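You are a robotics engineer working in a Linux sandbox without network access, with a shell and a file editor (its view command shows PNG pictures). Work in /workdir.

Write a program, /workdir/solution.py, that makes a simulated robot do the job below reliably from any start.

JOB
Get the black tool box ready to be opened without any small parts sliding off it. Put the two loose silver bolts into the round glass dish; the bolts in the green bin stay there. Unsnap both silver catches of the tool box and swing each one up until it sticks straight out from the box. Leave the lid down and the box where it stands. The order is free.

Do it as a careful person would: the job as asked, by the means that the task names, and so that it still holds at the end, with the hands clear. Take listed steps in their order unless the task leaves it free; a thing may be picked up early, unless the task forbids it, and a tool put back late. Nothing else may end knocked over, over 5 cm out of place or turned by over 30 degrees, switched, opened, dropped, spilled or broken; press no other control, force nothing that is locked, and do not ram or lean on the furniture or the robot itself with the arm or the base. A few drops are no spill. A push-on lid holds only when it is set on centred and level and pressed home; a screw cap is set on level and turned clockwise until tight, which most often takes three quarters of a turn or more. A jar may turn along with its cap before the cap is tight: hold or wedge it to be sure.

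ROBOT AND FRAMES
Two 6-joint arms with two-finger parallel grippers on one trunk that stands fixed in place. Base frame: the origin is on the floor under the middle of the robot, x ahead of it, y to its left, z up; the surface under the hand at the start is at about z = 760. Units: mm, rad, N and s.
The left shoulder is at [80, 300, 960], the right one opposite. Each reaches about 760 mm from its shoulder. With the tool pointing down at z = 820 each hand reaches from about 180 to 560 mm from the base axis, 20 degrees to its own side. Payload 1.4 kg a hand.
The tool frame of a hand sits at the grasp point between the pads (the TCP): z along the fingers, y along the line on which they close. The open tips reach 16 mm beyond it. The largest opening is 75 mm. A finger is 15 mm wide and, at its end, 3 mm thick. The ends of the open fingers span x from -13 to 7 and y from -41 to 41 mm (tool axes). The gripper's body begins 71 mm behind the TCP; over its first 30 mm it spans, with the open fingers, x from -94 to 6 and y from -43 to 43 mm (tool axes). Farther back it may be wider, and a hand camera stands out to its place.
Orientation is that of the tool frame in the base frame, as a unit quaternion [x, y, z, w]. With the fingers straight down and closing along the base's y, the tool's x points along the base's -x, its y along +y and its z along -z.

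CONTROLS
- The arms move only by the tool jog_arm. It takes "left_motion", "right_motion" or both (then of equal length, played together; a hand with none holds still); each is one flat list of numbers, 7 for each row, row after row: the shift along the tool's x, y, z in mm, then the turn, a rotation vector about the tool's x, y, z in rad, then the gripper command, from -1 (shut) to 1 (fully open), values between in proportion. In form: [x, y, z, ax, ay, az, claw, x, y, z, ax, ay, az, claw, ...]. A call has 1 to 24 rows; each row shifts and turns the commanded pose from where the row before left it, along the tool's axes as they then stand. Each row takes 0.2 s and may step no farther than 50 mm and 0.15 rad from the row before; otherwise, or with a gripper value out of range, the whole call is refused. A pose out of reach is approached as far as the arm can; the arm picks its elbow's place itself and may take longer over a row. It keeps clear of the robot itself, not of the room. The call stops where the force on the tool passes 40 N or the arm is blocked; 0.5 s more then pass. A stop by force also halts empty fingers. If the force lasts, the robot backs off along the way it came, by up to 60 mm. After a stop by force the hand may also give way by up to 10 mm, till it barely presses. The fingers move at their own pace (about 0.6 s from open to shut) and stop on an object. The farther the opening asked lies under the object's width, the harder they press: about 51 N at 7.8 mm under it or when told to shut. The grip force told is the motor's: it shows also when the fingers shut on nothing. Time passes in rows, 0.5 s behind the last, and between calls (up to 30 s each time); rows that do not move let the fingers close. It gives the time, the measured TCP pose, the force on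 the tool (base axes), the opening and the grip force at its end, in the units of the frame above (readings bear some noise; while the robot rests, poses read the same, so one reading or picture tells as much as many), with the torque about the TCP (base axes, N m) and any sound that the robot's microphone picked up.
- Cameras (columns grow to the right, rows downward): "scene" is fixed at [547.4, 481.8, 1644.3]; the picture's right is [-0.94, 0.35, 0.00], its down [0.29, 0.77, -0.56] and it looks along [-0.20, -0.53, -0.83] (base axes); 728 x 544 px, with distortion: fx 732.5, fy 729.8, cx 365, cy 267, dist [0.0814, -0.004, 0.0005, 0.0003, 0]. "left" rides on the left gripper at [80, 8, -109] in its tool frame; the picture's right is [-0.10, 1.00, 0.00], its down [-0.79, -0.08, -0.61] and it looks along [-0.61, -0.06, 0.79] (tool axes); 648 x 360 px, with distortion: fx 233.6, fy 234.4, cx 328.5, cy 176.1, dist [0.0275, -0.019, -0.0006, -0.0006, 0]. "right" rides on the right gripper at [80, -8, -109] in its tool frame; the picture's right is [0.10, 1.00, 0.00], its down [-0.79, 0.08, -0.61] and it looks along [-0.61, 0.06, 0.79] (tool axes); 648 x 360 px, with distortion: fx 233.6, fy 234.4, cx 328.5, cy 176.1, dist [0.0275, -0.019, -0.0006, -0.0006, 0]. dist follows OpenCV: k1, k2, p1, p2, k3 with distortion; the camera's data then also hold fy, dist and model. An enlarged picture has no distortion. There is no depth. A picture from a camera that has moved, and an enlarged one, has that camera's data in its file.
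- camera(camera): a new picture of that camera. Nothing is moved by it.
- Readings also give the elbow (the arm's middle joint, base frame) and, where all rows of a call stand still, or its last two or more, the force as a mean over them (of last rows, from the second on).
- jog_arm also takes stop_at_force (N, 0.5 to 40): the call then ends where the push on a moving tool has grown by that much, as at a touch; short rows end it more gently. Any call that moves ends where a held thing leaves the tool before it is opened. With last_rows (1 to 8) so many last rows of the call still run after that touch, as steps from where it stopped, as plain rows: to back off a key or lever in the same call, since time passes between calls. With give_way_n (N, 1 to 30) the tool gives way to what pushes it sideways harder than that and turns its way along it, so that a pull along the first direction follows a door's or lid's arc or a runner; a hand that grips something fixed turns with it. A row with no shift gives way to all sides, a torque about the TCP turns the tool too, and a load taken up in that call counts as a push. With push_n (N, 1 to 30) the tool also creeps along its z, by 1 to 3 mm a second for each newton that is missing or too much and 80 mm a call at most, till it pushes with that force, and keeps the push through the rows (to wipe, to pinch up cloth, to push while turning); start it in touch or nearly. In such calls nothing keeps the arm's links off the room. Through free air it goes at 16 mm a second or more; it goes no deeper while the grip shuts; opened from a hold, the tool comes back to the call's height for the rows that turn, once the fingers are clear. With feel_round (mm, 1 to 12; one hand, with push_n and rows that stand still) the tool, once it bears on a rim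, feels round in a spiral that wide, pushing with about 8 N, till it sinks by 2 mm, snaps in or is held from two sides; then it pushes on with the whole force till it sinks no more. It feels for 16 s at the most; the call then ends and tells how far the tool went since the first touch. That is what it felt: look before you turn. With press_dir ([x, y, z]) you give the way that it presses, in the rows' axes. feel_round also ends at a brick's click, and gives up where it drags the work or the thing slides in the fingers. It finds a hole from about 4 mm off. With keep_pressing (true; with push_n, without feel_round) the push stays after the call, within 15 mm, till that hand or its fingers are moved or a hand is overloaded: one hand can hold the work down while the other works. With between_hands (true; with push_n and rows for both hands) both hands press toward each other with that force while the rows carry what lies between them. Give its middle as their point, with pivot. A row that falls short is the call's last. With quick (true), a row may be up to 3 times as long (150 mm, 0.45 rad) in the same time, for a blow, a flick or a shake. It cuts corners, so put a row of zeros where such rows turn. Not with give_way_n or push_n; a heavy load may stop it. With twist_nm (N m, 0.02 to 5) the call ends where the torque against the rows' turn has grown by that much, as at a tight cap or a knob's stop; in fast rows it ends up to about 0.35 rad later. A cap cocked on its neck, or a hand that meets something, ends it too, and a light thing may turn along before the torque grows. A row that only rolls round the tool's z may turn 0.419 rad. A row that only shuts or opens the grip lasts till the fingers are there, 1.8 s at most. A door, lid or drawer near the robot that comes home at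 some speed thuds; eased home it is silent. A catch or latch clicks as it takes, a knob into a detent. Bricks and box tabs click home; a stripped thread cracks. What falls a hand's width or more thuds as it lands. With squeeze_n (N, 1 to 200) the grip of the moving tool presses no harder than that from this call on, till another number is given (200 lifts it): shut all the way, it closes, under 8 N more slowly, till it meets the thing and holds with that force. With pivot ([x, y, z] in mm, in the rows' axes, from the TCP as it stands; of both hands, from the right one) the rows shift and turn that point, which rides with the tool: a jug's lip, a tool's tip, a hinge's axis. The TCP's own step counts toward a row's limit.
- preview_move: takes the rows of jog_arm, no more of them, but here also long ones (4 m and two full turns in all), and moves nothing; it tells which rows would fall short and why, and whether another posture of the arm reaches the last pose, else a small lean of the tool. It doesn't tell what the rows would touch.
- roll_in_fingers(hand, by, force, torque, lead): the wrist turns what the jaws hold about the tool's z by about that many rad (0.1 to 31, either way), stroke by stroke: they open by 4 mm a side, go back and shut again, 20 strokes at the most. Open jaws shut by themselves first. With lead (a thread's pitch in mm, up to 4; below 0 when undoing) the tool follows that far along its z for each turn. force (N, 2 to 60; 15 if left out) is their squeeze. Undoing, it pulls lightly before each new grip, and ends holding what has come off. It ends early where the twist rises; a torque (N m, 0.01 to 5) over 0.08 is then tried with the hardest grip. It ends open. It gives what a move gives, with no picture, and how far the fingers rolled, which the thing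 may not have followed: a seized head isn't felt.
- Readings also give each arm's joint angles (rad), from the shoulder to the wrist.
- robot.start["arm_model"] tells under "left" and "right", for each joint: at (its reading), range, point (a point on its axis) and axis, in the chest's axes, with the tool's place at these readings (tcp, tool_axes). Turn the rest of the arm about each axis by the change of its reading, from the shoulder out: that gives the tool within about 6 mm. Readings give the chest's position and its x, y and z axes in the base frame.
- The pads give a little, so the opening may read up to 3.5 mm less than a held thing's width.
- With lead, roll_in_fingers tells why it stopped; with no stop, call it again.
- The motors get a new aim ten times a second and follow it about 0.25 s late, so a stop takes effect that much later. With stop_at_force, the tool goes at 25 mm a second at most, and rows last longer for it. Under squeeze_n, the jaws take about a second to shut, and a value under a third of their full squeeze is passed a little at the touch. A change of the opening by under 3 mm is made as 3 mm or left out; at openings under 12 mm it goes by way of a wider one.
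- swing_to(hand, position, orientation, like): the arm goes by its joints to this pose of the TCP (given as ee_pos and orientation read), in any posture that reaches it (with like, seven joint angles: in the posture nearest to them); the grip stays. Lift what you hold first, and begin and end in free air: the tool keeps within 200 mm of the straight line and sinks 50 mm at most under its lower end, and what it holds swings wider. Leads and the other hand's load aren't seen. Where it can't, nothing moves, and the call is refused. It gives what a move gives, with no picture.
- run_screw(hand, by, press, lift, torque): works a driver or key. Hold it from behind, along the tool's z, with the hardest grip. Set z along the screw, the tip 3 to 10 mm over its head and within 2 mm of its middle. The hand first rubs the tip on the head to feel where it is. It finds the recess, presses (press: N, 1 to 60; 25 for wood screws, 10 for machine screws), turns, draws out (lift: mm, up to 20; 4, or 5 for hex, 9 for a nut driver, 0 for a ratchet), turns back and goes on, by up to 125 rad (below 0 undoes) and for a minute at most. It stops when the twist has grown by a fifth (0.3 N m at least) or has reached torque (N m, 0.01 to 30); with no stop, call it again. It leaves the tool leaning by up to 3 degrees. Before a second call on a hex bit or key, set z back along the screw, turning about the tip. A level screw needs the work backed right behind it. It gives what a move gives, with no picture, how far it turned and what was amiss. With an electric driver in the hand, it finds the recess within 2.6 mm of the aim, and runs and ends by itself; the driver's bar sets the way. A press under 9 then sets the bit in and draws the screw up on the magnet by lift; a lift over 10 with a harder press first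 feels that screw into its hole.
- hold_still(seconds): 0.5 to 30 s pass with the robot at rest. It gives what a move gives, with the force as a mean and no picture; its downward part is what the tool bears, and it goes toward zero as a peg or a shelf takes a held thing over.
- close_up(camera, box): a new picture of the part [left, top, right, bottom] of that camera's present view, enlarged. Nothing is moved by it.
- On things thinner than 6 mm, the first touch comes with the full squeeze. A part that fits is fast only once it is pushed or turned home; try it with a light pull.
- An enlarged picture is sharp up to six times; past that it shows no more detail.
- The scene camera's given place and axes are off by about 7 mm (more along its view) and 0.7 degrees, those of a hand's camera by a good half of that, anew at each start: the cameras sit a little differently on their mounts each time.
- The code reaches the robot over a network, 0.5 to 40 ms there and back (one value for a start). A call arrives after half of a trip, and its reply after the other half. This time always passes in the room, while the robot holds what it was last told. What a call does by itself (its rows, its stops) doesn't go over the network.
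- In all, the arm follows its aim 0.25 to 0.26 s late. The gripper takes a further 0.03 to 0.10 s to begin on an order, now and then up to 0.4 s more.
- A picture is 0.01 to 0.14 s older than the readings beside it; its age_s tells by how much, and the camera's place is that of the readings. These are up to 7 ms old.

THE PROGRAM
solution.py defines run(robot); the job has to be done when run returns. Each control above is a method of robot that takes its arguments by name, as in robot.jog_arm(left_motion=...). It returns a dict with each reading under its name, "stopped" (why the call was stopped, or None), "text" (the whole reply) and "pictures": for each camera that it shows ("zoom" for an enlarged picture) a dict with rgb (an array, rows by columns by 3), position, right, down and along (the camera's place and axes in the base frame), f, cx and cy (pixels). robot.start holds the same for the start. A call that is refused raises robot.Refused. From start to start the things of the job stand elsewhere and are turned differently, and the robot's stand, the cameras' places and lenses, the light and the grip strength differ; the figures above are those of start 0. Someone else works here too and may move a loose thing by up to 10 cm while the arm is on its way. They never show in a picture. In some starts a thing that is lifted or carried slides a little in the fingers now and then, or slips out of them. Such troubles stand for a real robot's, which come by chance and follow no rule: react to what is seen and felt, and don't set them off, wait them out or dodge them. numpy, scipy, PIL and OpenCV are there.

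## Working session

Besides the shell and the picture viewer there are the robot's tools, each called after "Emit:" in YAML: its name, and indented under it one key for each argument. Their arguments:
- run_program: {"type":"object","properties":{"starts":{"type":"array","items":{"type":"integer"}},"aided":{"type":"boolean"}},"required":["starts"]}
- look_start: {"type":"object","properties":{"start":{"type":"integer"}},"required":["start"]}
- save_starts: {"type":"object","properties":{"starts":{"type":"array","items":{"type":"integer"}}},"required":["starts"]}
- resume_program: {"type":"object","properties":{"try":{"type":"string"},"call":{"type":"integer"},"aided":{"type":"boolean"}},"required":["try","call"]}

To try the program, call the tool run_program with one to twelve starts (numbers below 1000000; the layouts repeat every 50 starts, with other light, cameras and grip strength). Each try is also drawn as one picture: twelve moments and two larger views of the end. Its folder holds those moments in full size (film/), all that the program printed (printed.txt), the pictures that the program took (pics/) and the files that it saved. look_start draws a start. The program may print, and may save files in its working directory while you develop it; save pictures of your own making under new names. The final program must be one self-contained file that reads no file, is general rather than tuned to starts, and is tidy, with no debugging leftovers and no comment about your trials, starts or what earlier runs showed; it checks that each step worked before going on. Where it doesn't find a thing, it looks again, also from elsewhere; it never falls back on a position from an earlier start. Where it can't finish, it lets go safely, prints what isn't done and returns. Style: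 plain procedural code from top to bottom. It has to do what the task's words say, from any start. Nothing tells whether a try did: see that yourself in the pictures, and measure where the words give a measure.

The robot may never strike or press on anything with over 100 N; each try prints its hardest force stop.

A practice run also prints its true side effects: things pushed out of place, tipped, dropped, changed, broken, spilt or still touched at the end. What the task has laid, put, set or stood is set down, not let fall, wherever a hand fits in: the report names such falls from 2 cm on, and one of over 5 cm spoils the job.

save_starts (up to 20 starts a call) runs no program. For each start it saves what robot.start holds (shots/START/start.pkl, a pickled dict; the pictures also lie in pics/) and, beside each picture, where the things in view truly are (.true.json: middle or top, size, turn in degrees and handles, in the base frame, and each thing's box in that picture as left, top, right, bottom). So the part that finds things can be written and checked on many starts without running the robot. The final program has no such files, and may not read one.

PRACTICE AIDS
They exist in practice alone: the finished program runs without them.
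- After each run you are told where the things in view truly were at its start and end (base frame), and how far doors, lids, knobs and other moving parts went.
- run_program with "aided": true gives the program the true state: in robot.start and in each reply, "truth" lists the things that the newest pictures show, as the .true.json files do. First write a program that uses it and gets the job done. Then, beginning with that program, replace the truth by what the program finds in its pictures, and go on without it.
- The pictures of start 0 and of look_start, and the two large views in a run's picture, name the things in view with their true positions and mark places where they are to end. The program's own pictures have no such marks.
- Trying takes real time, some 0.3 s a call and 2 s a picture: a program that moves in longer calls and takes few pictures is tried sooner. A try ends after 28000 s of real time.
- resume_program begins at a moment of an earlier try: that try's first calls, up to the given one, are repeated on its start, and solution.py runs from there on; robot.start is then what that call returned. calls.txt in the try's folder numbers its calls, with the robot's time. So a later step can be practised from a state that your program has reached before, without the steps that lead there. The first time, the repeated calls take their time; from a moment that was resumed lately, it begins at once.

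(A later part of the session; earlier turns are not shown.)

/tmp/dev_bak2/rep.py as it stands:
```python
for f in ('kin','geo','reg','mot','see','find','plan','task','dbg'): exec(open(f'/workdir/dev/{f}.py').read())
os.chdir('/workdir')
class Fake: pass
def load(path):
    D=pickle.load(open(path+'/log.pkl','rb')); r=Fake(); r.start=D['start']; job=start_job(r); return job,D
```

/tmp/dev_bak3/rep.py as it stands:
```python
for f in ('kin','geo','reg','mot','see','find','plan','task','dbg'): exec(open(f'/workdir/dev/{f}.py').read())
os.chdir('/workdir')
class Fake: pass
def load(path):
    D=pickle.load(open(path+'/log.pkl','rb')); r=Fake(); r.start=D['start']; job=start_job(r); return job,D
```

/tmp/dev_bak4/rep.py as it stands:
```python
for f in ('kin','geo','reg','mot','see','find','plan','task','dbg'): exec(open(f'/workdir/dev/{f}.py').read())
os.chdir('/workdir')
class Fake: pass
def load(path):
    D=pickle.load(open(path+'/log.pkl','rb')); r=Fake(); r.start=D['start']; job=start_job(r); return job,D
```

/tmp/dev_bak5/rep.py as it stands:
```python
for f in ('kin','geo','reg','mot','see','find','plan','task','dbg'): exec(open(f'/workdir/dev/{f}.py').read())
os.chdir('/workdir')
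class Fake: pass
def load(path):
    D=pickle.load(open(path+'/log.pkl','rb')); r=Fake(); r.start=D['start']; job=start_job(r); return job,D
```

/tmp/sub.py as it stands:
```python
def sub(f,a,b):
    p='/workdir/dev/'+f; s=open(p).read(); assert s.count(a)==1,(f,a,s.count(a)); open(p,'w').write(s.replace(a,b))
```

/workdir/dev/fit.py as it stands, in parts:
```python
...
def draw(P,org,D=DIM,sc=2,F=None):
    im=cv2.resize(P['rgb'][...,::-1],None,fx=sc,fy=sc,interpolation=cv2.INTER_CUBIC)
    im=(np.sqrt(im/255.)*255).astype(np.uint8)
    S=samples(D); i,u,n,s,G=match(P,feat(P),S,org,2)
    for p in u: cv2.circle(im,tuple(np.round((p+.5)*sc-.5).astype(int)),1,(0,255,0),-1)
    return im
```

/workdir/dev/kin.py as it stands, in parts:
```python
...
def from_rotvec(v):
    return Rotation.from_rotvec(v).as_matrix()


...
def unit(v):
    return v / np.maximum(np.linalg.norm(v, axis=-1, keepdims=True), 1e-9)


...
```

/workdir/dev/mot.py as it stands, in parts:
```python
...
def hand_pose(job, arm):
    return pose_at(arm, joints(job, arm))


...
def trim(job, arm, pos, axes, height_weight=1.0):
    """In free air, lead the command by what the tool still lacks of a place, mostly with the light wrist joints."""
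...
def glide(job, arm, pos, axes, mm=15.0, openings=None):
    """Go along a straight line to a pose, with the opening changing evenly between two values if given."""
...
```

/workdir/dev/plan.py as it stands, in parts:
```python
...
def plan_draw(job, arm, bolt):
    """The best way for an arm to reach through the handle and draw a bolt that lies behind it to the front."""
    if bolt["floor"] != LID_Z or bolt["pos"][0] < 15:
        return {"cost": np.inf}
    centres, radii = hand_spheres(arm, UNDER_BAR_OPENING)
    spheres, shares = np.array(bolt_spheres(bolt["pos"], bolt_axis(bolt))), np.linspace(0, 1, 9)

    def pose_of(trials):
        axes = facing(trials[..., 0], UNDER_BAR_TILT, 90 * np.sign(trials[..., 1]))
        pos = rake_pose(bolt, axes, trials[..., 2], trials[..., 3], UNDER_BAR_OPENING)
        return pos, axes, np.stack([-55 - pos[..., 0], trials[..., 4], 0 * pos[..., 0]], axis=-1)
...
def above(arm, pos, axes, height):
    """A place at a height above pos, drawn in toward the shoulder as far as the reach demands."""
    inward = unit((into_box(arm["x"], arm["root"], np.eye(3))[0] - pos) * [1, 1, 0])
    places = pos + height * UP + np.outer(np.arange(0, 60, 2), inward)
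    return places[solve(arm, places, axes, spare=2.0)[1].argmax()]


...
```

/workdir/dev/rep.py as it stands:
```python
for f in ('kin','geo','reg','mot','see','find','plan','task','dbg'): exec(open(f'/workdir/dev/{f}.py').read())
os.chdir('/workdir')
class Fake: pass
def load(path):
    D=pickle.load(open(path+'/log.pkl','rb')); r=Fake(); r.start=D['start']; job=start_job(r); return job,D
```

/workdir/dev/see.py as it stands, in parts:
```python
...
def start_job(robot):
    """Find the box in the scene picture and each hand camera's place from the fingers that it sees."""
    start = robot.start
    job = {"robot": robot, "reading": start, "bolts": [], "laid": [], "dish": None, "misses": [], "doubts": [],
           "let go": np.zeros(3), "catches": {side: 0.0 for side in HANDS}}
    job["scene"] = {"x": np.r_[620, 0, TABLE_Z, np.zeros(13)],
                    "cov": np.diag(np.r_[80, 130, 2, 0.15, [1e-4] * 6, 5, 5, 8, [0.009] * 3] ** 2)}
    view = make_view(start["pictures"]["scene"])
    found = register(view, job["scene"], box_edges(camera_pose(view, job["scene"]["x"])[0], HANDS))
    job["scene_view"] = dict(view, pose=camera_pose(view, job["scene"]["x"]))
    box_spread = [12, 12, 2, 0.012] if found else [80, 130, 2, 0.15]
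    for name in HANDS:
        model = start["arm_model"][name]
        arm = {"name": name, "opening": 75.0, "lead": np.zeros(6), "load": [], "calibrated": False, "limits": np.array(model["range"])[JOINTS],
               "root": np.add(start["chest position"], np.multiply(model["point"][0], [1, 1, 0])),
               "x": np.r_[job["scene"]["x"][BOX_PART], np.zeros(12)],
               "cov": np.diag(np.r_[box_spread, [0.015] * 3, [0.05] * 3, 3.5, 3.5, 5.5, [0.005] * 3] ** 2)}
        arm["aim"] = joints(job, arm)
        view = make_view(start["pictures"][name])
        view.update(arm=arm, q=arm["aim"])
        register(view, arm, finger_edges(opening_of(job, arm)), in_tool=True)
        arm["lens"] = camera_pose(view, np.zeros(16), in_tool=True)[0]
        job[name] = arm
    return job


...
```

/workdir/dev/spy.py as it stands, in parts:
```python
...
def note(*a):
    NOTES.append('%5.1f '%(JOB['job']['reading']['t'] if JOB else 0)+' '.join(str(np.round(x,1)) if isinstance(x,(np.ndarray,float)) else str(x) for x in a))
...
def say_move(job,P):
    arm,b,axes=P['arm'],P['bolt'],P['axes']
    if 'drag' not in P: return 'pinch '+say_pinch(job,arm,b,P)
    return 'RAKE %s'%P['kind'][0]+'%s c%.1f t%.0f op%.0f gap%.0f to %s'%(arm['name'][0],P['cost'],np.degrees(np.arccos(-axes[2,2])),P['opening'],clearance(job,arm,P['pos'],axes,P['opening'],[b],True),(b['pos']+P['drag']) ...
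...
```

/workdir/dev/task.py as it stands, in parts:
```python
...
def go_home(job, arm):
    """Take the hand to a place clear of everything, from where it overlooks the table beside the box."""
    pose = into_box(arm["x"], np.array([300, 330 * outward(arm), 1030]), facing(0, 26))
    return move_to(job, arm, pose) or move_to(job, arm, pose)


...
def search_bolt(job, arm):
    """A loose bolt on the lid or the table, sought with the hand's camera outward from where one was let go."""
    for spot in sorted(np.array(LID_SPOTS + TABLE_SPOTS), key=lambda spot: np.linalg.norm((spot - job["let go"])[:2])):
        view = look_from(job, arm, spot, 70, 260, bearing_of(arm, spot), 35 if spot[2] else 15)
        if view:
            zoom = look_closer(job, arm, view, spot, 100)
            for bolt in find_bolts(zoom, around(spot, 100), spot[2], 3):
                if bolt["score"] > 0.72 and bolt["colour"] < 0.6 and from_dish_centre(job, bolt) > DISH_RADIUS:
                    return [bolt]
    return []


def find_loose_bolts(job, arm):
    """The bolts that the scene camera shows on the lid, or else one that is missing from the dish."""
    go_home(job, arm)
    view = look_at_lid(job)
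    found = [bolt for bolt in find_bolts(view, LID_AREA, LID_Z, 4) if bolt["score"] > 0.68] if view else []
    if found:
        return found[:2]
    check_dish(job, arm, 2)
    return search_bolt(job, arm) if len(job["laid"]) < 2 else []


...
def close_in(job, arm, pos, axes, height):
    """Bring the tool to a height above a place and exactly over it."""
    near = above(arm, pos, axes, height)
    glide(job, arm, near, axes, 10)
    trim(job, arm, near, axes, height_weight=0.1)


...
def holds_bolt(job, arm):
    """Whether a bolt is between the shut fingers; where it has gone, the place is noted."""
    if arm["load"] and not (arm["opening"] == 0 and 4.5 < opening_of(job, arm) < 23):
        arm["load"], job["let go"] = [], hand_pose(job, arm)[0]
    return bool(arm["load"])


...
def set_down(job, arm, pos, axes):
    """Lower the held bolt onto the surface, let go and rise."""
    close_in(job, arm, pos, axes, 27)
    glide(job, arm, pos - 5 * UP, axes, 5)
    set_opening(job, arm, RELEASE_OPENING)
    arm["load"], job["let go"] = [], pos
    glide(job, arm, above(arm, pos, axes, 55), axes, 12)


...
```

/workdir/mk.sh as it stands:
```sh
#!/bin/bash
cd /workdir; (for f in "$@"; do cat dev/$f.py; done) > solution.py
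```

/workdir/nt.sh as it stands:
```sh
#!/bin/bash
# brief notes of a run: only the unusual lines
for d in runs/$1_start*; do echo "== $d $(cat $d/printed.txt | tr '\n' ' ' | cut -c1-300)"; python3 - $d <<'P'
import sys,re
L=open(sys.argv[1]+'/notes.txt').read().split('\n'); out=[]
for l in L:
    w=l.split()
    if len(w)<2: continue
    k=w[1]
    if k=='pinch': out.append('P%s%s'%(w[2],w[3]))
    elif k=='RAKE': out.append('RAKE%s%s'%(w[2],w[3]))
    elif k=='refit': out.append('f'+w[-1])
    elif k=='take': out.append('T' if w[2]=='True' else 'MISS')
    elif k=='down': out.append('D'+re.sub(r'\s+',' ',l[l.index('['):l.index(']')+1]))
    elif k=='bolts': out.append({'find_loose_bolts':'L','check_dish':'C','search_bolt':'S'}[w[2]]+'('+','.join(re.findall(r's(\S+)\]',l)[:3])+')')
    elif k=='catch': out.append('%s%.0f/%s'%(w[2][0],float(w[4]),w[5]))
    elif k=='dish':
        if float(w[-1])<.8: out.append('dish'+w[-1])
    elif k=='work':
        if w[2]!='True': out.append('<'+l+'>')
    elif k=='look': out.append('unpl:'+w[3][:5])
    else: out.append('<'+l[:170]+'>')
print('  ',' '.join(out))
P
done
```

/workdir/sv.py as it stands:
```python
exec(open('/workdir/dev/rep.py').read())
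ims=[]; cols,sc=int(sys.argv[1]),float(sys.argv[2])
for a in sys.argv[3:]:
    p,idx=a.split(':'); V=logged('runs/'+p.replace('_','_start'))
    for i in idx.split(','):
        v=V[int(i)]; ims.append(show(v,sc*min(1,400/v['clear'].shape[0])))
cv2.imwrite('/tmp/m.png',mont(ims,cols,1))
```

```bash
cd /workdir; python3 - <<'E'
exec(open('/tmp/sub.py').read())
sub('task.py','''    return search_bolt(job, arm) if len(job["laid"]) < 2 else []
''','''    found = search_bolt(job, arm) if len(job["laid"]) < 2 else []
    go_home(job, arm)
    return found
''')
sub('task.py','''    """A loose bolt on the lid or the table, sought with the hand's camera outward from where one was let go."""
    for spot in sorted(np.array(LID_SPOTS + TABLE_SPOTS), key=lambda spot: np.linalg.norm((spot - job["let go"])[:2])):
''','''    """A loose bolt on the lid or the table, sought with the hand's camera outward from where bolts were let go."""
    spots = np.array(LID_SPOTS + TABLE_SPOTS)
    for spot in sorted(spots, key=lambda spot: np.linalg.norm((spot - job["let go"])[:, :2], axis=1).min()):
''')
sub('task.py','''        arm["load"], job["let go"] = [], hand_pose(job, arm)[0]
''','''        arm["load"] = []
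        job["let go"].append(hand_pose(job, arm)[0])
''')
sub('task.py','''    close_in(job, arm, pos, axes, 27)
''','''    for height in (36, 22):
        close_in(job, arm, pos, axes, height)
''')
sub('task.py','''    arm["load"], job["let go"] = [], pos
''','''    arm["load"] = []
    job["let go"].append(pos)
''')
sub('see.py','''"let go": np.zeros(3)''','''"let go": [LID_Z * UP]''')
sub('plan.py','''bolt["pos"][0] < 15:''','''bolt["pos"][0] < -20:''')
sub('plan.py','''draw a bolt that lies behind it to the front''','''draw a bolt from under or behind it to the front''')
E
cat > /tmp/t63.py <<'E'
exec(open('/workdir/dev/rep.py').read())
job,D=load('runs/014_start7')
for box,p,yaw in [((629.5,50),(-6,-34),242),((629.5,50),(-15,-30),268),((579.5,0),(0,0),90),((679.5,100),(5,10),10),((679.5,100),(-15,20),80)]:
    b=dict(pos=np.r_[p,LID_Z+7],yaw=np.radians(yaw),floor=LID_Z); job['bolts']=[b]
    for h in HANDS: job[h]['x'][:]=0; job[h]['x'][:3]=np.r_[box,760]
    print(box,p,yaw,[(f.__name__[5:],round(f(job,job['right'],b)['cost'],1)) for f in (plan_pinch,plan_rake,plan_draw)], plan_draw(job,job['right'],b)['drag'])
E
python3 /tmp/t63.py; ./mk.sh kin geo reg mot see find plan task dbg spy
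```

```text
(629.5, 50) (-6, -34) 242 [('pinch', np.float64(30.5)), ('rake', np.float64(59.4)), ('draw', np.float64(1.4))] [-53.65   0.49  -0.  ]
(629.5, 50) (-15, -30) 268 [('pinch', np.float64(74.3)), ('rake', np.float64(8.2)), ('draw', np.float64(2.3))] [-39.66  -0.67  -0.  ]
(579.5, 0) (0, 0) 90 [('pinch', np.float64(391.6)), ('rake', np.float64(514.2)), ('draw', np.float64(0.0))] [-54.17   0.62  -0.  ]
(679.5, 100) (5, 10) 10 [('pinch', np.float64(288.7)), ('rake', np.float64(3.0)), ('draw', np.float64(0.0))] [-47.31   0.52  -0.  ]
(679.5, 100) (-15, 20) 80 [('pinch', np.float64(58.5)), ('rake', np.float64(4.2)), ('draw', np.float64(0.3))] [-37.01   0.32  -0.  ]
```

Emit:
run_program:
  starts: [1029,3028,3024,3000]

```text
start 1029: the program ran to its end; ended at 244 s after 177 calls; force stops 0; side effects: none; picture: runs/034_start1029/film.png
truly, at the start (base frame, mm): bolt middle [692.0, -33.0, 945.0], turned 100.0 degrees; glass dish middle [576.0, -279.0, 772.0], turned -17.0 degrees; bolt middle [578.0, -23.0, 945.0], turned -134.0 degrees; right tool box catch middle [519.0, -62.0, 870.0], turned to -0.0 degrees (shut 0.0, open 100.0); left tool box catch middle [519.0, 162.0, 870.0], turned to -0.0 degrees (shut 0.0, open 100.0); tool box lid middle [629.0, 50.0, 925.0], turned to -0.0 degrees (shut 0.0, open 105.0); tool box middle [625.0, 50.0, 820.0], turned -90.0 degrees; debug probe middle [728.0, -304.0, 764.0], turned -90.0 degrees; cream debug wire middle [786.0, -219.0, 782.0]; green debug wire middle [790.0, -222.0, 785.0]; blue debug wire middle [789.0, -220.0, 780.0]; purple debug wire middle [792.0, -222.0, 778.0]; orange jumper wire middle [809.0, -149.0, 849.0]
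truly, at the end (base frame, mm): bolt middle [580.0, -265.0, 773.0], turned -2.0 degrees; glass dish middle [576.0, -279.0, 772.0], turned -17.0 degrees; bolt middle [575.0, -290.0, 773.0], turned -170.0 degrees; right tool box catch middle [498.0, -62.0, 905.0], turned to 89.0 degrees (shut 0.0, open 100.0); left tool box catch middle [498.0, 162.0, 906.0], turned to 91.2 degrees (shut 0.0, open 100.0); tool box lid middle [629.0, 50.0, 925.0], turned to -0.0 degrees (shut 0.0, open 105.0)
truly, parts that move: right tool box catch turns from 0 (shut) to 100 (open) degrees: -0 at the start, -0 to 89.2 on the way, 89 at the end; left tool box catch turns from 0 (shut) to 100 (open) degrees: -0 at the start, -0 to 91.2 on the way, 91.2 at the end; tool box lid turns from 0 (shut) to 105 (open) degrees: -0 at the start, -0 to -0 on the way, -0 at the end; lamp shade turns from 0 (shut) to 40 (open) degrees: 0 at the start, 0 to 0 on the way, 0 at the end; tweezer leg turns from 0 (shut) to 4 (open) degrees: 0 at the start, 0 to 0 on the way, 0 at the end

start 3028: the program ran to its end; ended at 232 s after 176 calls; force stops 0; side effects: none; picture: runs/034_start3028/film.png
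truly, at the start (base frame, mm): bolt middle [718.0, -55.0, 945.0], turned 80.0 degrees; glass dish middle [589.0, -382.0, 772.0], turned -159.0 degrees; bolt middle [582.0, -109.0, 945.0], turned 47.0 degrees; right tool box catch middle [519.0, -62.0, 870.0], turned to -0.0 degrees (shut 0.0, open 100.0); left tool box catch middle [519.0, 162.0, 870.0], turned to -0.0 degrees (shut 0.0, open 100.0); tool box lid middle [629.0, 50.0, 925.0], turned to -0.0 degrees (shut 0.0, open 105.0); tool box middle [625.0, 50.0, 820.0], turned -90.0 degrees; debug probe middle [728.0, -304.0, 764.0], turned -90.0 degrees; cream debug wire middle [786.0, -219.0, 782.0]; green debug wire middle [790.0, -222.0, 785.0]; blue debug wire middle [789.0, -220.0, 780.0]; purple debug wire middle [792.0, -222.0, 778.0]; orange jumper wire middle [809.0, -149.0, 849.0]
truly, at the end (base frame, mm): bolt middle [596.0, -393.0, 773.0], turned 8.0 degrees; glass dish middle [589.0, -382.0, 772.0], turned -159.0 degrees; bolt middle [591.0, -370.0, 773.0], turned -1.0 degrees; right tool box catch middle [499.0, -63.0, 905.0], turned to 89.1 degrees (shut 0.0, open 100.0); left tool box catch middle [498.0, 161.0, 906.0], turned to 91.2 degrees (shut 0.0, open 100.0); tool box lid middle [628.0, 49.0, 925.0], turned to -0.0 degrees (shut 0.0, open 105.0)
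truly, parts that move: right tool box catch turns from 0 (shut) to 100 (open) degrees: -0 at the start, -0 to 89.4 on the way, 89.1 at the end; left tool box catch turns from 0 (shut) to 100 (open) degrees: -0 at the start, -0 to 91.2 on the way, 91.2 at the end; tool box lid turns from 0 (shut) to 105 (open) degrees: -0 at the start, -0 to -0 on the way, -0 at the end; lamp shade turns from 0 (shut) to 40 (open) degrees: 0 at the start, 0 to 0 on the way, 0 at the end; tweezer leg turns from 0 (shut) to 4 (open) degrees: 0 at the start, 0 to 0 on the way, 0 at the end

start 3024: the program ran to its end; ended at 219 s after 160 calls; force stops 0; side effects: none; picture: runs/034_start3024/film.png
truly, at the start (base frame, mm): bolt middle [638.0, 67.0, 945.0], turned -51.0 degrees; glass dish middle [490.0, -286.0, 772.0], turned 146.0 degrees; bolt middle [522.0, 59.0, 945.0], turned -136.0 degrees; right tool box catch middle [469.0, -12.0, 870.0], turned to -0.0 degrees (shut 0.0, open 100.0); left tool box catch middle [469.0, 212.0, 870.0], turned to -0.0 degrees (shut 0.0, open 100.0); debug probe middle [678.0, -254.0, 764.0], turned -90.0 degrees; tool box lid middle [579.0, 100.0, 925.0], turned to -0.0 degrees (shut 0.0, open 105.0); tool box middle [575.0, 100.0, 820.0], turned -90.0 degrees; cream debug wire middle [736.0, -169.0, 782.0]; green debug wire middle [740.0, -172.0, 785.0]; blue debug wire middle [739.0, -170.0, 780.0]; purple debug wire middle [742.0, -172.0, 778.0]; red power plug middle [780.0, -345.0, 764.0], turned -90.0 degrees; flux brush middle [669.0, -560.0, 766.0], turned -90.0 degrees; orange jumper wire middle [759.0, -99.0, 849.0]; pink jumper wire middle [779.0, -73.0, 859.0]
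truly, at the end (base frame, mm): bolt middle [496.0, -278.0, 773.0], turned -29.0 degrees; glass dish middle [490.0, -286.0, 772.0], turned 146.0 degrees; bolt middle [493.0, -296.0, 773.0], turned 152.0 degrees; right tool box catch middle [448.0, -13.0, 906.0], turned to 89.6 degrees (shut 0.0, open 100.0); left tool box catch middle [448.0, 211.0, 906.0], turned to 91.3 degrees (shut 0.0, open 100.0); tool box lid middle [578.0, 99.0, 925.0], turned to -0.0 degrees (shut 0.0, open 105.0); tool box middle [575.0, 99.0, 820.0], turned -90.0 degrees
truly, parts that move: right tool box catch turns from 0 (shut) to 100 (open) degrees: -0 at the start, -0 to 89.9 on the way, 89.6 at the end; left tool box catch turns from 0 (shut) to 100 (open) degrees: -0 at the start, -0 to 91.3 on the way, 91.3 at the end; tool box lid turns from 0 (shut) to 105 (open) degrees: -0 at the start, -0 to -0 on the way, -0 at the end; lamp shade turns from 0 (shut) to 40 (open) degrees: 0 at the start, 0 to 0 on the way, 0 at the end; tweezer leg turns from 0 (shut) to 4 (open) degrees: 0 at the start, 0 to 0 on the way, 0 at the end

start 3000: the program ran to its end; ended at 258 s after 186 calls; force stops 0; side effects: none; picture: runs/034_start3000/film.png
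truly, at the start (base frame, mm): bolt middle [552.0, -17.0, 945.0], turned 89.0 degrees; glass dish middle [486.0, -244.0, 772.0], turned 27.0 degrees; bolt middle [620.0, 53.0, 945.0], turned -141.0 degrees; right tool box catch middle [469.0, -12.0, 870.0], turned to -0.0 degrees (shut 0.0, open 100.0); left tool box catch middle [469.0, 212.0, 870.0], turned to -0.0 degrees (shut 0.0, open 100.0); debug probe middle [678.0, -254.0, 764.0], turned -90.0 degrees; tool box lid middle [579.0, 100.0, 925.0], turned to -0.0 degrees (shut 0.0, open 105.0); tool box middle [575.0, 100.0, 820.0], turned -90.0 degrees; cream debug wire middle [736.0, -169.0, 782.0]; green debug wire middle [740.0, -172.0, 785.0]; blue debug wire middle [739.0, -170.0, 780.0]; purple debug wire middle [742.0, -172.0, 778.0]; red power plug middle [780.0, -345.0, 764.0], turned -90.0 degrees; flux brush middle [669.0, -560.0, 766.0], turned -90.0 degrees; orange jumper wire middle [759.0, -99.0, 849.0]; pink jumper wire middle [779.0, -73.0, 859.0]
truly, at the end (base frame, mm): bolt middle [489.0, -253.0, 773.0], turned -25.0 degrees; glass dish middle [486.0, -244.0, 772.0], turned 27.0 degrees; bolt middle [494.0, -227.0, 773.0], turned 152.0 degrees; right tool box catch middle [449.0, -12.0, 906.0], turned to 90.7 degrees (shut 0.0, open 100.0); left tool box catch middle [448.0, 212.0, 906.0], turned to 90.9 degrees (shut 0.0, open 100.0); tool box lid middle [578.0, 101.0, 925.0], turned to -0.0 degrees (shut 0.0, open 105.0); tool box middle [575.0, 101.0, 820.0], turned -90.0 degrees
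truly, parts that move: right tool box catch turns from 0 (shut) to 100 (open) degrees: -0 at the start, -0 to 90.9 on the way, 90.7 at the end; left tool box catch turns from 0 (shut) to 100 (open) degrees: -0 at the start, -0 to 90.9 on the way, 90.9 at the end; tool box lid turns from 0 (shut) to 105 (open) degrees: -0 at the start, -0 to -0 on the way, -0 at the end; lamp shade turns from 0 (shut) to 40 (open) degrees: 0 at the start, 0 to 0 on the way, 0 at the end
```

```bash
cd /workdir; ./nt.sh 034; cat dev/drop.py
```

```text
== runs/034_start1029 
   L(1.21,1.16,0.47) Prc0.3 f0.08 < 26.7 hover False> L(1.16,1.07,0.46) Prc0.5 f0.73 T D[-1. -0. -1.2] C(1.12,0.29) L(1.17,0.45) RAKErrc5.0 f0.83 L(1.10,0.46) Prc0.9 f0.83 T D[ 3.9 -0.8 1.1] C(1.14,1.08,0.35) r0/0.98 r32/0.99 r88/0.69 l0/0.99 l33/0.99 l89/0.69
== runs/034_start3000 
   L(1.13,1.06) Prc0.5 f0.91 T D[ 2.1 0.2 -0.8] C(1.11) L(1.06) RAKErrc5.1 f0.68 L(1.08) RAKErrc6.9 f0.61 L(1.09) Prc0.3 f0.82 T D[ 0.4 -0.8 0.6] C(1.08,1.06) r1/0.99 r31/0.99 r88/0.67 l0/0.98 l34/0.99 l91/0.65
== runs/034_start3024 
   L(1.23,1.01,0.47) Prc0.3 f0.79 T D[6.2 0.3 4.7] C(1.10) L(1.01,0.46) RAKErrc5.1 unpl:hover f0.71 L(1.11,0.47) Prc1.2 f0.80 T D[-0.6 -0.5 -1.8] C(1.05,1.05) r1/0.99 r30/0.99 r90/0.66 l0/0.97 l32/0.99 l93/0.59
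== runs/034_start3028 
   L(1.16,1.00,0.49) Prc0.2 f0.67 T D[-2.2 0.5 -0.5] C(1.16) L(1.01,0.49,0.46) RAKErrc5.0 unpl:hover f0.74 L(1.06,0.49) Prc0.5 f0.77 T D[-1.5 0.5 -1. ] C(1.10,1.05) r0/0.99 r32/0.99 r89/0.66 l0/0.99 l33/0.99 l92/0.58
# practice only: let each bolt go once somewhere on the way to the dish
_play=play; DROPS={'left':2}; _rng=np.random.default_rng(int(time.time()*1000)%100000)
def play(job,arm,path,*a):
    if STACK[-2:]==['lay_in_dish','travel'] and DROPS['left'] and len(path)>5 and pose_at(arm,path[0])[0][2]>150:
        DROPS['left']-=1; P=pose_at(arm,path)[0]; ks=[k for k in range(len(path)) if P[k,1]<-195]
        k=ks[_rng.integers(max(1,len(ks)-1))]
        _play(job,arm,path[:k+1]); note('DROP',hand_pose(job,arm)[0]); _play(job,arm,arm['aim'][None],22); _play(job,arm,arm['aim'][None],0); return False
    return _play(job,arm,path,*a)
def open_catch(job,arm): pass
```

```bash
cd /workdir; cat > dev/e16.py <<'E'
# experiment: leave a bolt under the handle first, then go on normally; no catches
_cm=choose_move; _draw=draw_through_handle; FIRST={'todo':True}
def choose_move(job):
    if len(job['bolts'])==1 and FIRST['todo']:
        P=plan_draw(job,job['right'],job['bolts'][0])
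        if P['cost']<25: note(say_move(job,P)); return P
    return _cm(job)
def draw_through_handle(job, draw):
    if not FIRST['todo']: return _draw(job,draw)
    FIRST['todo']=False
    arm, front, axes, drag = (draw[key] for key in ("arm", "pos", "axes", "drag"))
    nod = from_rotvec(np.radians(2.5) * unit(np.cross(UP, axes[:, 2])))
    raised, pressing = nod.T @ axes, nod @ axes
    glide(job, arm, front + 5 * UP, raised, 8)
    for share in (0, 0.7):
        glide(job, arm, front - share * drag + 5 * UP, raised, 5)
        trim(job, arm, front - share * drag + 5 * UP, raised)
    part=(draw['bolt']['pos'][0]+np.random.default_rng(int(time.time())).uniform(0,16))/-drag[0]
    glide(job, arm, front - drag + 5 * UP, raised, 5)
    glide(job, arm, front - drag - 5 * UP, pressing, 5)
    glide(job, arm, front - (1-part)*drag - 5 * UP, pressing, 5)
    glide(job, arm, front - (1-part)*drag + 5 * UP, raised, 5)
    glide(job, arm, front + 5 * UP, raised, 5)
    glide(job, arm, above(arm, front, axes, 45), axes, 12)
def open_catch(job,arm): pass
E
./mk.sh kin geo reg mot see find plan task dbg spy e16
```

```text
(no output)
```

Emit:
run_program:
  starts: [4003,4053,4024,4037,4025]
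  aided: true

```text
start 4003: the program ran to its end; ended at 166 s after 103 calls; force stops 0; side effects: none; picture: runs/035_start4003/film.png
truly, at the start (base frame, mm): bolt middle [736.0, -3.0, 945.0], turned -58.0 degrees; glass dish middle [688.0, -425.0, 772.0], turned 51.0 degrees; bolt middle [612.0, 12.0, 945.0], turned -96.0 degrees; right tool box catch middle [569.0, -112.0, 870.0], turned to -0.0 degrees (shut 0.0, open 100.0); left tool box catch middle [569.0, 112.0, 870.0], turned to -0.0 degrees (shut 0.0, open 100.0); tool box lid middle [679.0, 0.0, 925.0], turned to -0.0 degrees (shut 0.0, open 105.0); tool box middle [675.0, 0.0, 820.0], turned -90.0 degrees
truly, at the end (base frame, mm): bolt middle [688.0, -443.0, 771.0], turned -23.0 degrees; glass dish middle [688.0, -425.0, 772.0], turned 51.0 degrees; bolt middle [693.0, -413.0, 773.0], turned 154.0 degrees; right tool box catch middle [569.0, -112.0, 870.0], turned to -0.0 degrees (shut 0.0, open 100.0); left tool box catch middle [569.0, 112.0, 870.0], turned to -0.0 degrees (shut 0.0, open 100.0)
truly, parts that move: right tool box catch turns from 0 (shut) to 100 (open) degrees: -0 at the start, -0 to -0 on the way, -0 at the end; left tool box catch turns from 0 (shut) to 100 (open) degrees: -0 at the start, -0 to -0 on the way, -0 at the end; tool box lid turns from 0 (shut) to 105 (open) degrees: -0 at the start, -0 to 0.1 on the way, -0 at the end; lamp shade turns from 0 (shut) to 40 (open) degrees: 0 at the start, 0 to 0 on the way, 0 at the end

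start 4053: the program ran to its end; ended at 177 s after 114 calls; force stops 0; side effects: none; picture: runs/035_start4053/film.png
truly, at the start (base frame, mm): bolt middle [736.0, -3.0, 945.0], turned -58.0 degrees; glass dish middle [688.0, -425.0, 772.0], turned 51.0 degrees; bolt middle [612.0, 12.0, 945.0], turned -96.0 degrees; right tool box catch middle [569.0, -112.0, 870.0], turned to -0.0 degrees (shut 0.0, open 100.0); left tool box catch middle [569.0, 112.0, 870.0], turned to -0.0 degrees (shut 0.0, open 100.0); debug probe middle [778.0, -354.0, 764.0], turned -90.0 degrees; tool box lid middle [679.0, 0.0, 925.0], turned to -0.0 degrees (shut 0.0, open 105.0); tool box middle [675.0, 0.0, 820.0], turned -90.0 degrees
truly, at the end (base frame, mm): bolt middle [687.0, -410.0, 771.0], turned 165.0 degrees; glass dish middle [688.0, -425.0, 772.0], turned 51.0 degrees; bolt middle [682.0, -433.0, 773.0], turned 163.0 degrees; right tool box catch middle [569.0, -112.0, 870.0], turned to -0.0 degrees (shut 0.0, open 100.0); left tool box catch middle [569.0, 112.0, 870.0], turned to -0.0 degrees (shut 0.0, open 100.0)
truly, parts that move: right tool box catch turns from 0 (shut) to 100 (open) degrees: -0 at the start, -0 to -0 on the way, -0 at the end; left tool box catch turns from 0 (shut) to 100 (open) degrees: -0 at the start, -0 to -0 on the way, -0 at the end; tool box lid turns from 0 (shut) to 105 (open) degrees: -0 at the start, -0 to 0.1 on the way, -0 at the end

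start 4024: the program ran to its end; ended at 188 s after 113 calls; force stops 0; side effects: none; picture: runs/035_start4024/film.png
truly, at the start (base frame, mm): bolt middle [638.0, 67.0, 945.0], turned -51.0 degrees; glass dish middle [490.0, -286.0, 772.0], turned 146.0 degrees; bolt middle [522.0, 59.0, 945.0], turned -136.0 degrees; right tool box catch middle [469.0, -12.0, 870.0], turned to -0.0 degrees (shut 0.0, open 100.0); left tool box catch middle [469.0, 212.0, 870.0], turned to -0.0 degrees (shut 0.0, open 100.0); debug probe middle [678.0, -254.0, 764.0], turned -90.0 degrees; tool box lid middle [579.0, 100.0, 925.0], turned to -0.0 degrees (shut 0.0, open 105.0); tool box middle [575.0, 100.0, 820.0], turned -90.0 degrees; cream debug wire middle [736.0, -169.0, 782.0]; green debug wire middle [740.0, -172.0, 785.0]; blue debug wire middle [739.0, -170.0, 780.0]; purple debug wire middle [742.0, -172.0, 778.0]; red power plug middle [780.0, -345.0, 764.0], turned -90.0 degrees; flux brush middle [669.0, -560.0, 766.0], turned -90.0 degrees; orange jumper wire middle [759.0, -99.0, 849.0]; pink jumper wire middle [779.0, -73.0, 859.0]
truly, at the end (base frame, mm): bolt middle [490.0, -272.0, 773.0], turned 178.0 degrees; glass dish middle [490.0, -286.0, 772.0], turned 146.0 degrees; bolt middle [493.0, -298.0, 773.0], turned 173.0 degrees; right tool box catch middle [469.0, -12.0, 870.0], turned to -0.0 degrees (shut 0.0, open 100.0); left tool box catch middle [469.0, 212.0, 870.0], turned to -0.0 degrees (shut 0.0, open 100.0); tool box lid middle [579.0, 100.0, 925.0], turned to -0.0 degrees (shut 0.0, open 105.0); tool box middle [576.0, 100.0, 820.0], turned -90.0 degrees
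truly, parts that move: right tool box catch turns from 0 (shut) to 100 (open) degrees: -0 at the start, -0 to -0 on the way, -0 at the end; left tool box catch turns from 0 (shut) to 100 (open) degrees: -0 at the start, -0 to -0 on the way, -0 at the end; tool box lid turns from 0 (shut) to 105 (open) degrees: -0 at the start, -0 to -0 on the way, -0 at the end; lamp shade turns from 0 (shut) to 40 (open) degrees: 0 at the start, 0 to 0 on the way, 0 at the end

start 4037: the program ran to its end; ended at 179 s after 111 calls; force stops 0; side effects: none; picture: runs/035_start4037/film.png
truly, at the start (base frame, mm): bolt middle [696.0, -32.0, 945.0], turned 171.0 degrees; glass dish middle [575.0, -397.0, 772.0], turned 18.0 degrees; bolt middle [583.0, -52.0, 945.0], turned -41.0 degrees; right tool box catch middle [519.0, -112.0, 870.0], turned to -0.0 degrees (shut 0.0, open 100.0); left tool box catch middle [519.0, 112.0, 870.0], turned to -0.0 degrees (shut 0.0, open 100.0); debug probe middle [728.0, -354.0, 764.0], turned -90.0 degrees; tool box lid middle [629.0, 0.0, 925.0], turned to -0.0 degrees (shut 0.0, open 105.0); tool box middle [625.0, 0.0, 820.0], turned -90.0 degrees; cream debug wire middle [786.0, -269.0, 782.0]; green debug wire middle [790.0, -272.0, 785.0]; blue debug wire middle [789.0, -270.0, 780.0]; purple debug wire middle [792.0, -272.0, 778.0]; orange jumper wire middle [809.0, -199.0, 849.0]
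truly, at the end (base frame, mm): bolt middle [557.0, -408.0, 773.0], turned 121.0 degrees; glass dish middle [574.0, -399.0, 772.0], turned 18.0 degrees; bolt middle [582.0, -401.0, 773.0], turned -62.0 degrees; right tool box catch middle [523.0, -107.0, 870.0], turned to -0.0 degrees (shut 0.0, open 100.0); left tool box catch middle [527.0, 117.0, 870.0], turned to -0.0 degrees (shut 0.0, open 100.0)
truly, parts that move: right tool box catch turns from 0 (shut) to 100 (open) degrees: -0 at the start, -0 to -0 on the way, -0 at the end; left tool box catch turns from 0 (shut) to 100 (open) degrees: -0 at the start, -0 to -0 on the way, -0 at the end; tool box lid turns from 0 (shut) to 105 (open) degrees: -0 at the start, -0 to -0 on the way, -0 at the end; lamp shade turns from 0 (shut) to 40 (open) degrees: 0 at the start, 0 to 0 on the way, 0 at the end

start 4025: the program ran to its end; ended at 230 s after 173 calls; force stops 0; side effects: none; picture: runs/035_start4025/film.png
truly, at the start (base frame, mm): bolt middle [563.0, -98.0, 945.0], turned 40.0 degrees; glass dish middle [570.0, -424.0, 772.0], turned 91.0 degrees; bolt middle [631.0, -33.0, 945.0], turned 59.0 degrees; right tool box catch middle [469.0, -112.0, 870.0], turned to -0.0 degrees (shut 0.0, open 100.0); left tool box catch middle [469.0, 112.0, 870.0], turned to -0.0 degrees (shut 0.0, open 100.0); debug probe middle [678.0, -354.0, 764.0], turned -90.0 degrees; tool box lid middle [579.0, 0.0, 925.0], turned to -0.0 degrees (shut 0.0, open 105.0); cream debug wire middle [736.0, -269.0, 782.0]; tool box middle [575.0, 0.0, 820.0], turned -90.0 degrees; green debug wire middle [740.0, -272.0, 785.0]; blue debug wire middle [739.0, -270.0, 780.0]; purple debug wire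 middle [742.0, -272.0, 778.0]; orange jumper wire middle [759.0, -199.0, 849.0]; long white jumper wire middle [777.0, -168.0, 864.0]; pink jumper wire middle [779.0, -173.0, 859.0]; small logic chip middle [804.0, -208.0, 886.0], turned -90.0 degrees
truly, at the end (base frame, mm): bolt middle [571.0, -501.0, 773.0], turned -63.0 degrees; glass dish middle [563.0, -497.0, 772.0], turned 89.0 degrees; bolt middle [631.0, -33.0, 945.0], turned 59.0 degrees; right tool box catch middle [469.0, -112.0, 870.0], turned to -0.0 degrees (shut 0.0, open 100.0); left tool box catch middle [469.0, 112.0, 870.0], turned to -0.0 degrees (shut 0.0, open 100.0); tool box lid middle [579.0, 0.0, 925.0], turned to -0.0 degrees (shut 0.0, open 105.0)
truly, parts that move: right tool box catch turns from 0 (shut) to 100 (open) degrees: -0 at the start, -0 to -0 on the way, -0 at the end; left tool box catch turns from 0 (shut) to 100 (open) degrees: -0 at the start, -0 to -0 on the way, -0 at the end; tool box lid turns from 0 (shut) to 105 (open) degrees: -0 at the start, -0 to -0 on the way, -0 at the end; lamp shade turns from 0 (shut) to 40 (open) degrees: 0 at the start, 0 to 0 on the way, 0 at the end
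Not done: the dish holds 1 of the two bolts
```

```bash
cd /workdir; ./nt.sh 035; grep -v "check_dish" runs/035_start4025/notes.txt | cut -c1-170; grep "find_loose\|RAKE" runs/035_start40{03,53,24,37}/notes.txt | cut -c10-150
```

```text
== runs/035_start4003 
   dish0.78 L(1.19,1.18) Prc0.8 f0.75 T D[ 0.5 -0.7 2.7] C(1.02,0.32) L(1.18) RAKEdrc0.0 f0.66 L(1.10) RAKErrc7.4 f0.69 L(1.23) Prc1.1 f0.81 T D[ 1.4 -0.7 3.7] C(1.03,0.98,0.31)
== runs/035_start4024 
   L(1.20,1.03,0.41) Prc0.3 f0.11 < 26.7 hover False> L(1.07,1.04,0.41) Prc0.6 f0.75 T D[ 1.9 0.8 -2.7] C(1.09) L(1.07,0.44,0.43) RAKEdrc0.0 unpl:hover f0.58 L(1.12,0.43,0.43) RAKErrc5.0 f0.75 L(1.22,0.47,0.42) Prc0.9 f0.87 T D[ 0.4 0.2 -0.8] C(1.08,1.06)
== runs/035_start4025 Not done: the dish holds 1 of the two bolts 
   L(0.55,0.54,0.54) C(0.35,0.32,0.25) C(0.40,0.29,0.26) C(0.32) C(0.24,0.22) S(1.07) RAKEdrc0.0 f0.75 L(0.52,0.52,0.46) C(0.33,0.32) C(0.35,0.23) C(0.29) C(0.26,0.18) S(1.06) Prc1.1 f0.70 T D[ 1.8 -0.5 2.7] C(1.02,0.30) L(0.63,0.49,0.41) C(1.00,0.32) C(0.96,0.42,0.27) C(1.13,0.34) C(1.13) S() S(1.05,0.64,0.31) S(0.90,0.82) S(0.97,0.43) S() S(0.31) S() S(0.45,0.41,0.23) S(0.43,0.36) S(0.84,0.80) S(0.64,0.48,0.36) S()
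== runs/035_start4037 
   L(1.08,0.82,0.50) Prc0.6 f0.88 T D[-1.3 -0.6 -0.6] C(1.03) L(0.82,0.46,0.43) RAKEdrc5.2 f0.57 L(0.82,0.47,0.38) RAKEdrc8.0 f0.56 L(1.04,0.50,0.46) Prc0.3 f0.67 T D[-0.9 0.5 0.6] C(1.01,0.99)
== runs/035_start4053 
   dish0.74 L(1.19,1.12) Prc0.8 f0.87 T D[-1. -1.1 0.3] C(1.07) L(1.13) RAKEdrc0.0 f0.67 L(1.10) RAKEdrc8.0 f0.75 L(1.27) Prc1.1 f0.83 T D[ 0.5 0.2 -0.2] C(0.98,0.96)
 15.7 dish locate_dish #3 [  -4.4 -425.6   -1.8] 1.00
 17.1 bolts find_loose_bolts #4 [-44 -83 y59 c0.14 s0.55] [83 -128 y59 c0.86 s0.54] [64 -103 y49 c0.14 s0.54] [-22 -96 y334 c0.09 s0.45]
 42.0 bolts search_bolt #14 [-18 -98 y40 c0.15 s1.07]
 46.0 RAKE dr c0.0 t82 op36 gap7 to [-45. -98.]
 53.4 refit #15 [-0.4  0.2 -0.4] 0.75
 74.1 bolts find_loose_bolts #16 [62 -91 y44 c0.06 s0.52] [-51 -90 y39 c0.13 s0.52] [77 13 y259 c0.12 s0.46] [-21 -93 y348 c0.10 s0.42]
 99.9 bolts search_bolt #26 [-18 -98 y49 c0.09 s1.06]
104.0 pinch r c1.1 t30 sl0 sk1 s-2 a-0 op34 J5 -15 J6 -26 gap14/12
109.8 refit #27 [ 0.3 -1.3 -1.1] 0.70
120.0 take True 8.3
127.4 dish lay_in_dish #28 [ -20.4 -506.5    1.7] 0.88
137.3 down [ 1.8 -0.5  2.7] tilt 33 op 8.3
145.5 bolts find_loose_bolts #31 [-56 -91 y197 c0.09 s0.63] [77 -92 y63 c0.24 s0.49] [-14 -93 y338 c0.10 s0.41]
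170.7 bolts search_bolt #41 
176.4 bolts search_bolt #43 [-6 -499 y298 c0.13 s1.05] [83 -620 y88 c0.40 s0.64] [126 -620 y191 c0.12 s0.31]
180.4 bolts search_bolt #45 [-4 -504 y297 c0.05 s0.90] [98 -340 y94 c1.09 s0.82]
184.4 bolts search_bolt #47 [-4 -504 y297 c0.09 s0.97] [-203 -635 y103 c0.29 s0.43]
187.8 bolts search_bolt #49 
192.0 bolts search_bolt #51 [51 -34 y344 c0.34 s0.31]
196.0 bolts search_bolt #53 
199.7 bolts search_bolt #55 [-206 33 y88 c0.02 s0.45] [-216 -3 y271 c0.05 s0.41] [-226 102 y208 c0.89 s0.23]
203.9 bolts search_bolt #57 [-209 -80 y88 c0.02 s0.43] [-230 -55 y271 c0.04 s0.36]
208.9 bolts search_bolt #59 [107 -294 y228 c1.27 s0.84] [97 -337 y93 c1.02 s0.80]
216.9 bolts search_bolt #61 [-203 205 y88 c0.03 s0.64] [-226 233 y79 c0.27 s0.48] [-245 253 y86 c0.03 s0.36]
223.6 bolts search_bolt #63 
start4003/notes.txt: 16.0 bolts find_loose_bolts #4 [-67 10 y265 c0.05 s1.19] [57 -4 y303 c0.09 s1.18]
start4003/notes.txt: 57.7 bolts find_loose_bolts #9 [57 -4 y303 c0.09 s1.18]
start4003/notes.txt: 57.7 RAKE dr c0.0 t82 op36 gap6 to [-47.  -3.]
start4003/notes.txt: 96.1 bolts find_loose_bolts #11 [-18 -9 y282 c0.06 s1.10]
start4003/notes.txt: 96.1 RAKE rr c7.4 t76 op38 gap7 to [ -50. -145.]
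start4003/notes.txt:125.3 bolts find_loose_bolts #13 [-44 -137 y297 c0.09 s1.23]
start4053/notes.txt: 15.9 bolts find_loose_bolts #4 [-68 11 y265 c0.07 s1.19] [57 -3 y303 c0.11 s1.12]
start4053/notes.txt: 58.7 bolts find_loose_bolts #9 [57 -3 y303 c0.11 s1.13]
start4053/notes.txt: 58.7 RAKE dr c0.0 t82 op36 gap6 to [-47.   1.]
start4053/notes.txt: 95.8 bolts find_loose_bolts #11 [-9 -8 y270 c0.06 s1.10]
start4053/notes.txt: 95.8 RAKE dr c8.0 t82 op36 gap6 to [-54.  -8.]
start4053/notes.txt:132.1 bolts find_loose_bolts #13 [-45 -15 y267 c0.05 s1.27]
start4024/notes.txt: 16.7 bolts find_loose_bolts #4 [-58 -42 y225 c0.09 s1.20] [59 -33 y310 c0.11 s1.03] [-8 -40 y93 c0.27 s0.41]
start4024/notes.txt: 31.4 bolts find_loose_bolts #6 [-72 53 y174 c0.10 s1.07] [59 -33 y310 c0.11 s1.04] [-8 -52 y90 c0.30 s0.41] [-93 152 y59
start4024/notes.txt: 75.0 bolts find_loose_bolts #11 [59 -33 y310 c0.11 s1.07] [-93 150 y269 c0.08 s0.44] [-8 -56 y93 c0.35 s0.43] [-9 -18 y2
start4024/notes.txt: 75.0 RAKE dr c0.0 t82 op36 gap6 to [-46. -16.]
start4024/notes.txt:113.8 bolts find_loose_bolts #13 [79 -41 y286 c0.07 s1.12] [-8 -39 y97 c0.26 s0.43] [-94 136 y91 c0.06 s0.43] [-5 4 y53 c
start4024/notes.txt:113.8 RAKE rr c5.0 t55 op5 gap11 to [   3. -150.]
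start4024/notes.txt:143.3 bolts find_loose_bolts #15 [2 -145 y285 c0.08 s1.22] [-93 158 y92 c0.09 s0.47] [-8 -39 y92 c0.27 s0.42] [-17 -50 y9
start4037/notes.txt: 15.8 bolts find_loose_bolts #4 [-46 -53 y320 c0.09 s1.08] [66 -33 y172 c0.10 s0.82] [-93 153 y94 c0.07 s0.50] [-8 -55 y9
start4037/notes.txt: 56.4 bolts find_loose_bolts #9 [66 -33 y172 c0.10 s0.82] [-7 -56 y94 c0.39 s0.46] [-93 145 y265 c0.07 s0.43]
start4037/notes.txt: 56.4 RAKE dr c5.2 t82 op36 gap6 to [-48.  -8.]
start4037/notes.txt: 95.6 bolts find_loose_bolts #11 [6 -27 y171 c0.31 s0.82] [-92 156 y93 c0.08 s0.47] [-17 -58 y265 c0.12 s0.38] [-77 161 y
start4037/notes.txt: 95.6 RAKE dr c8.0 t82 op36 gap6 to [-66. -28.]
start4037/notes.txt:134.4 bolts find_loose_bolts #13 [-62 -29 y178 c0.08 s1.04] [-8 -58 y90 c0.36 s0.50] [-69 179 y0 c0.10 s0.46] [-17 -27 y8
```

```bash
cd /workdir; python3 sv.py 3 0.85 035_4025:4,31,14,50,51,48
```

```text
(no output)
```

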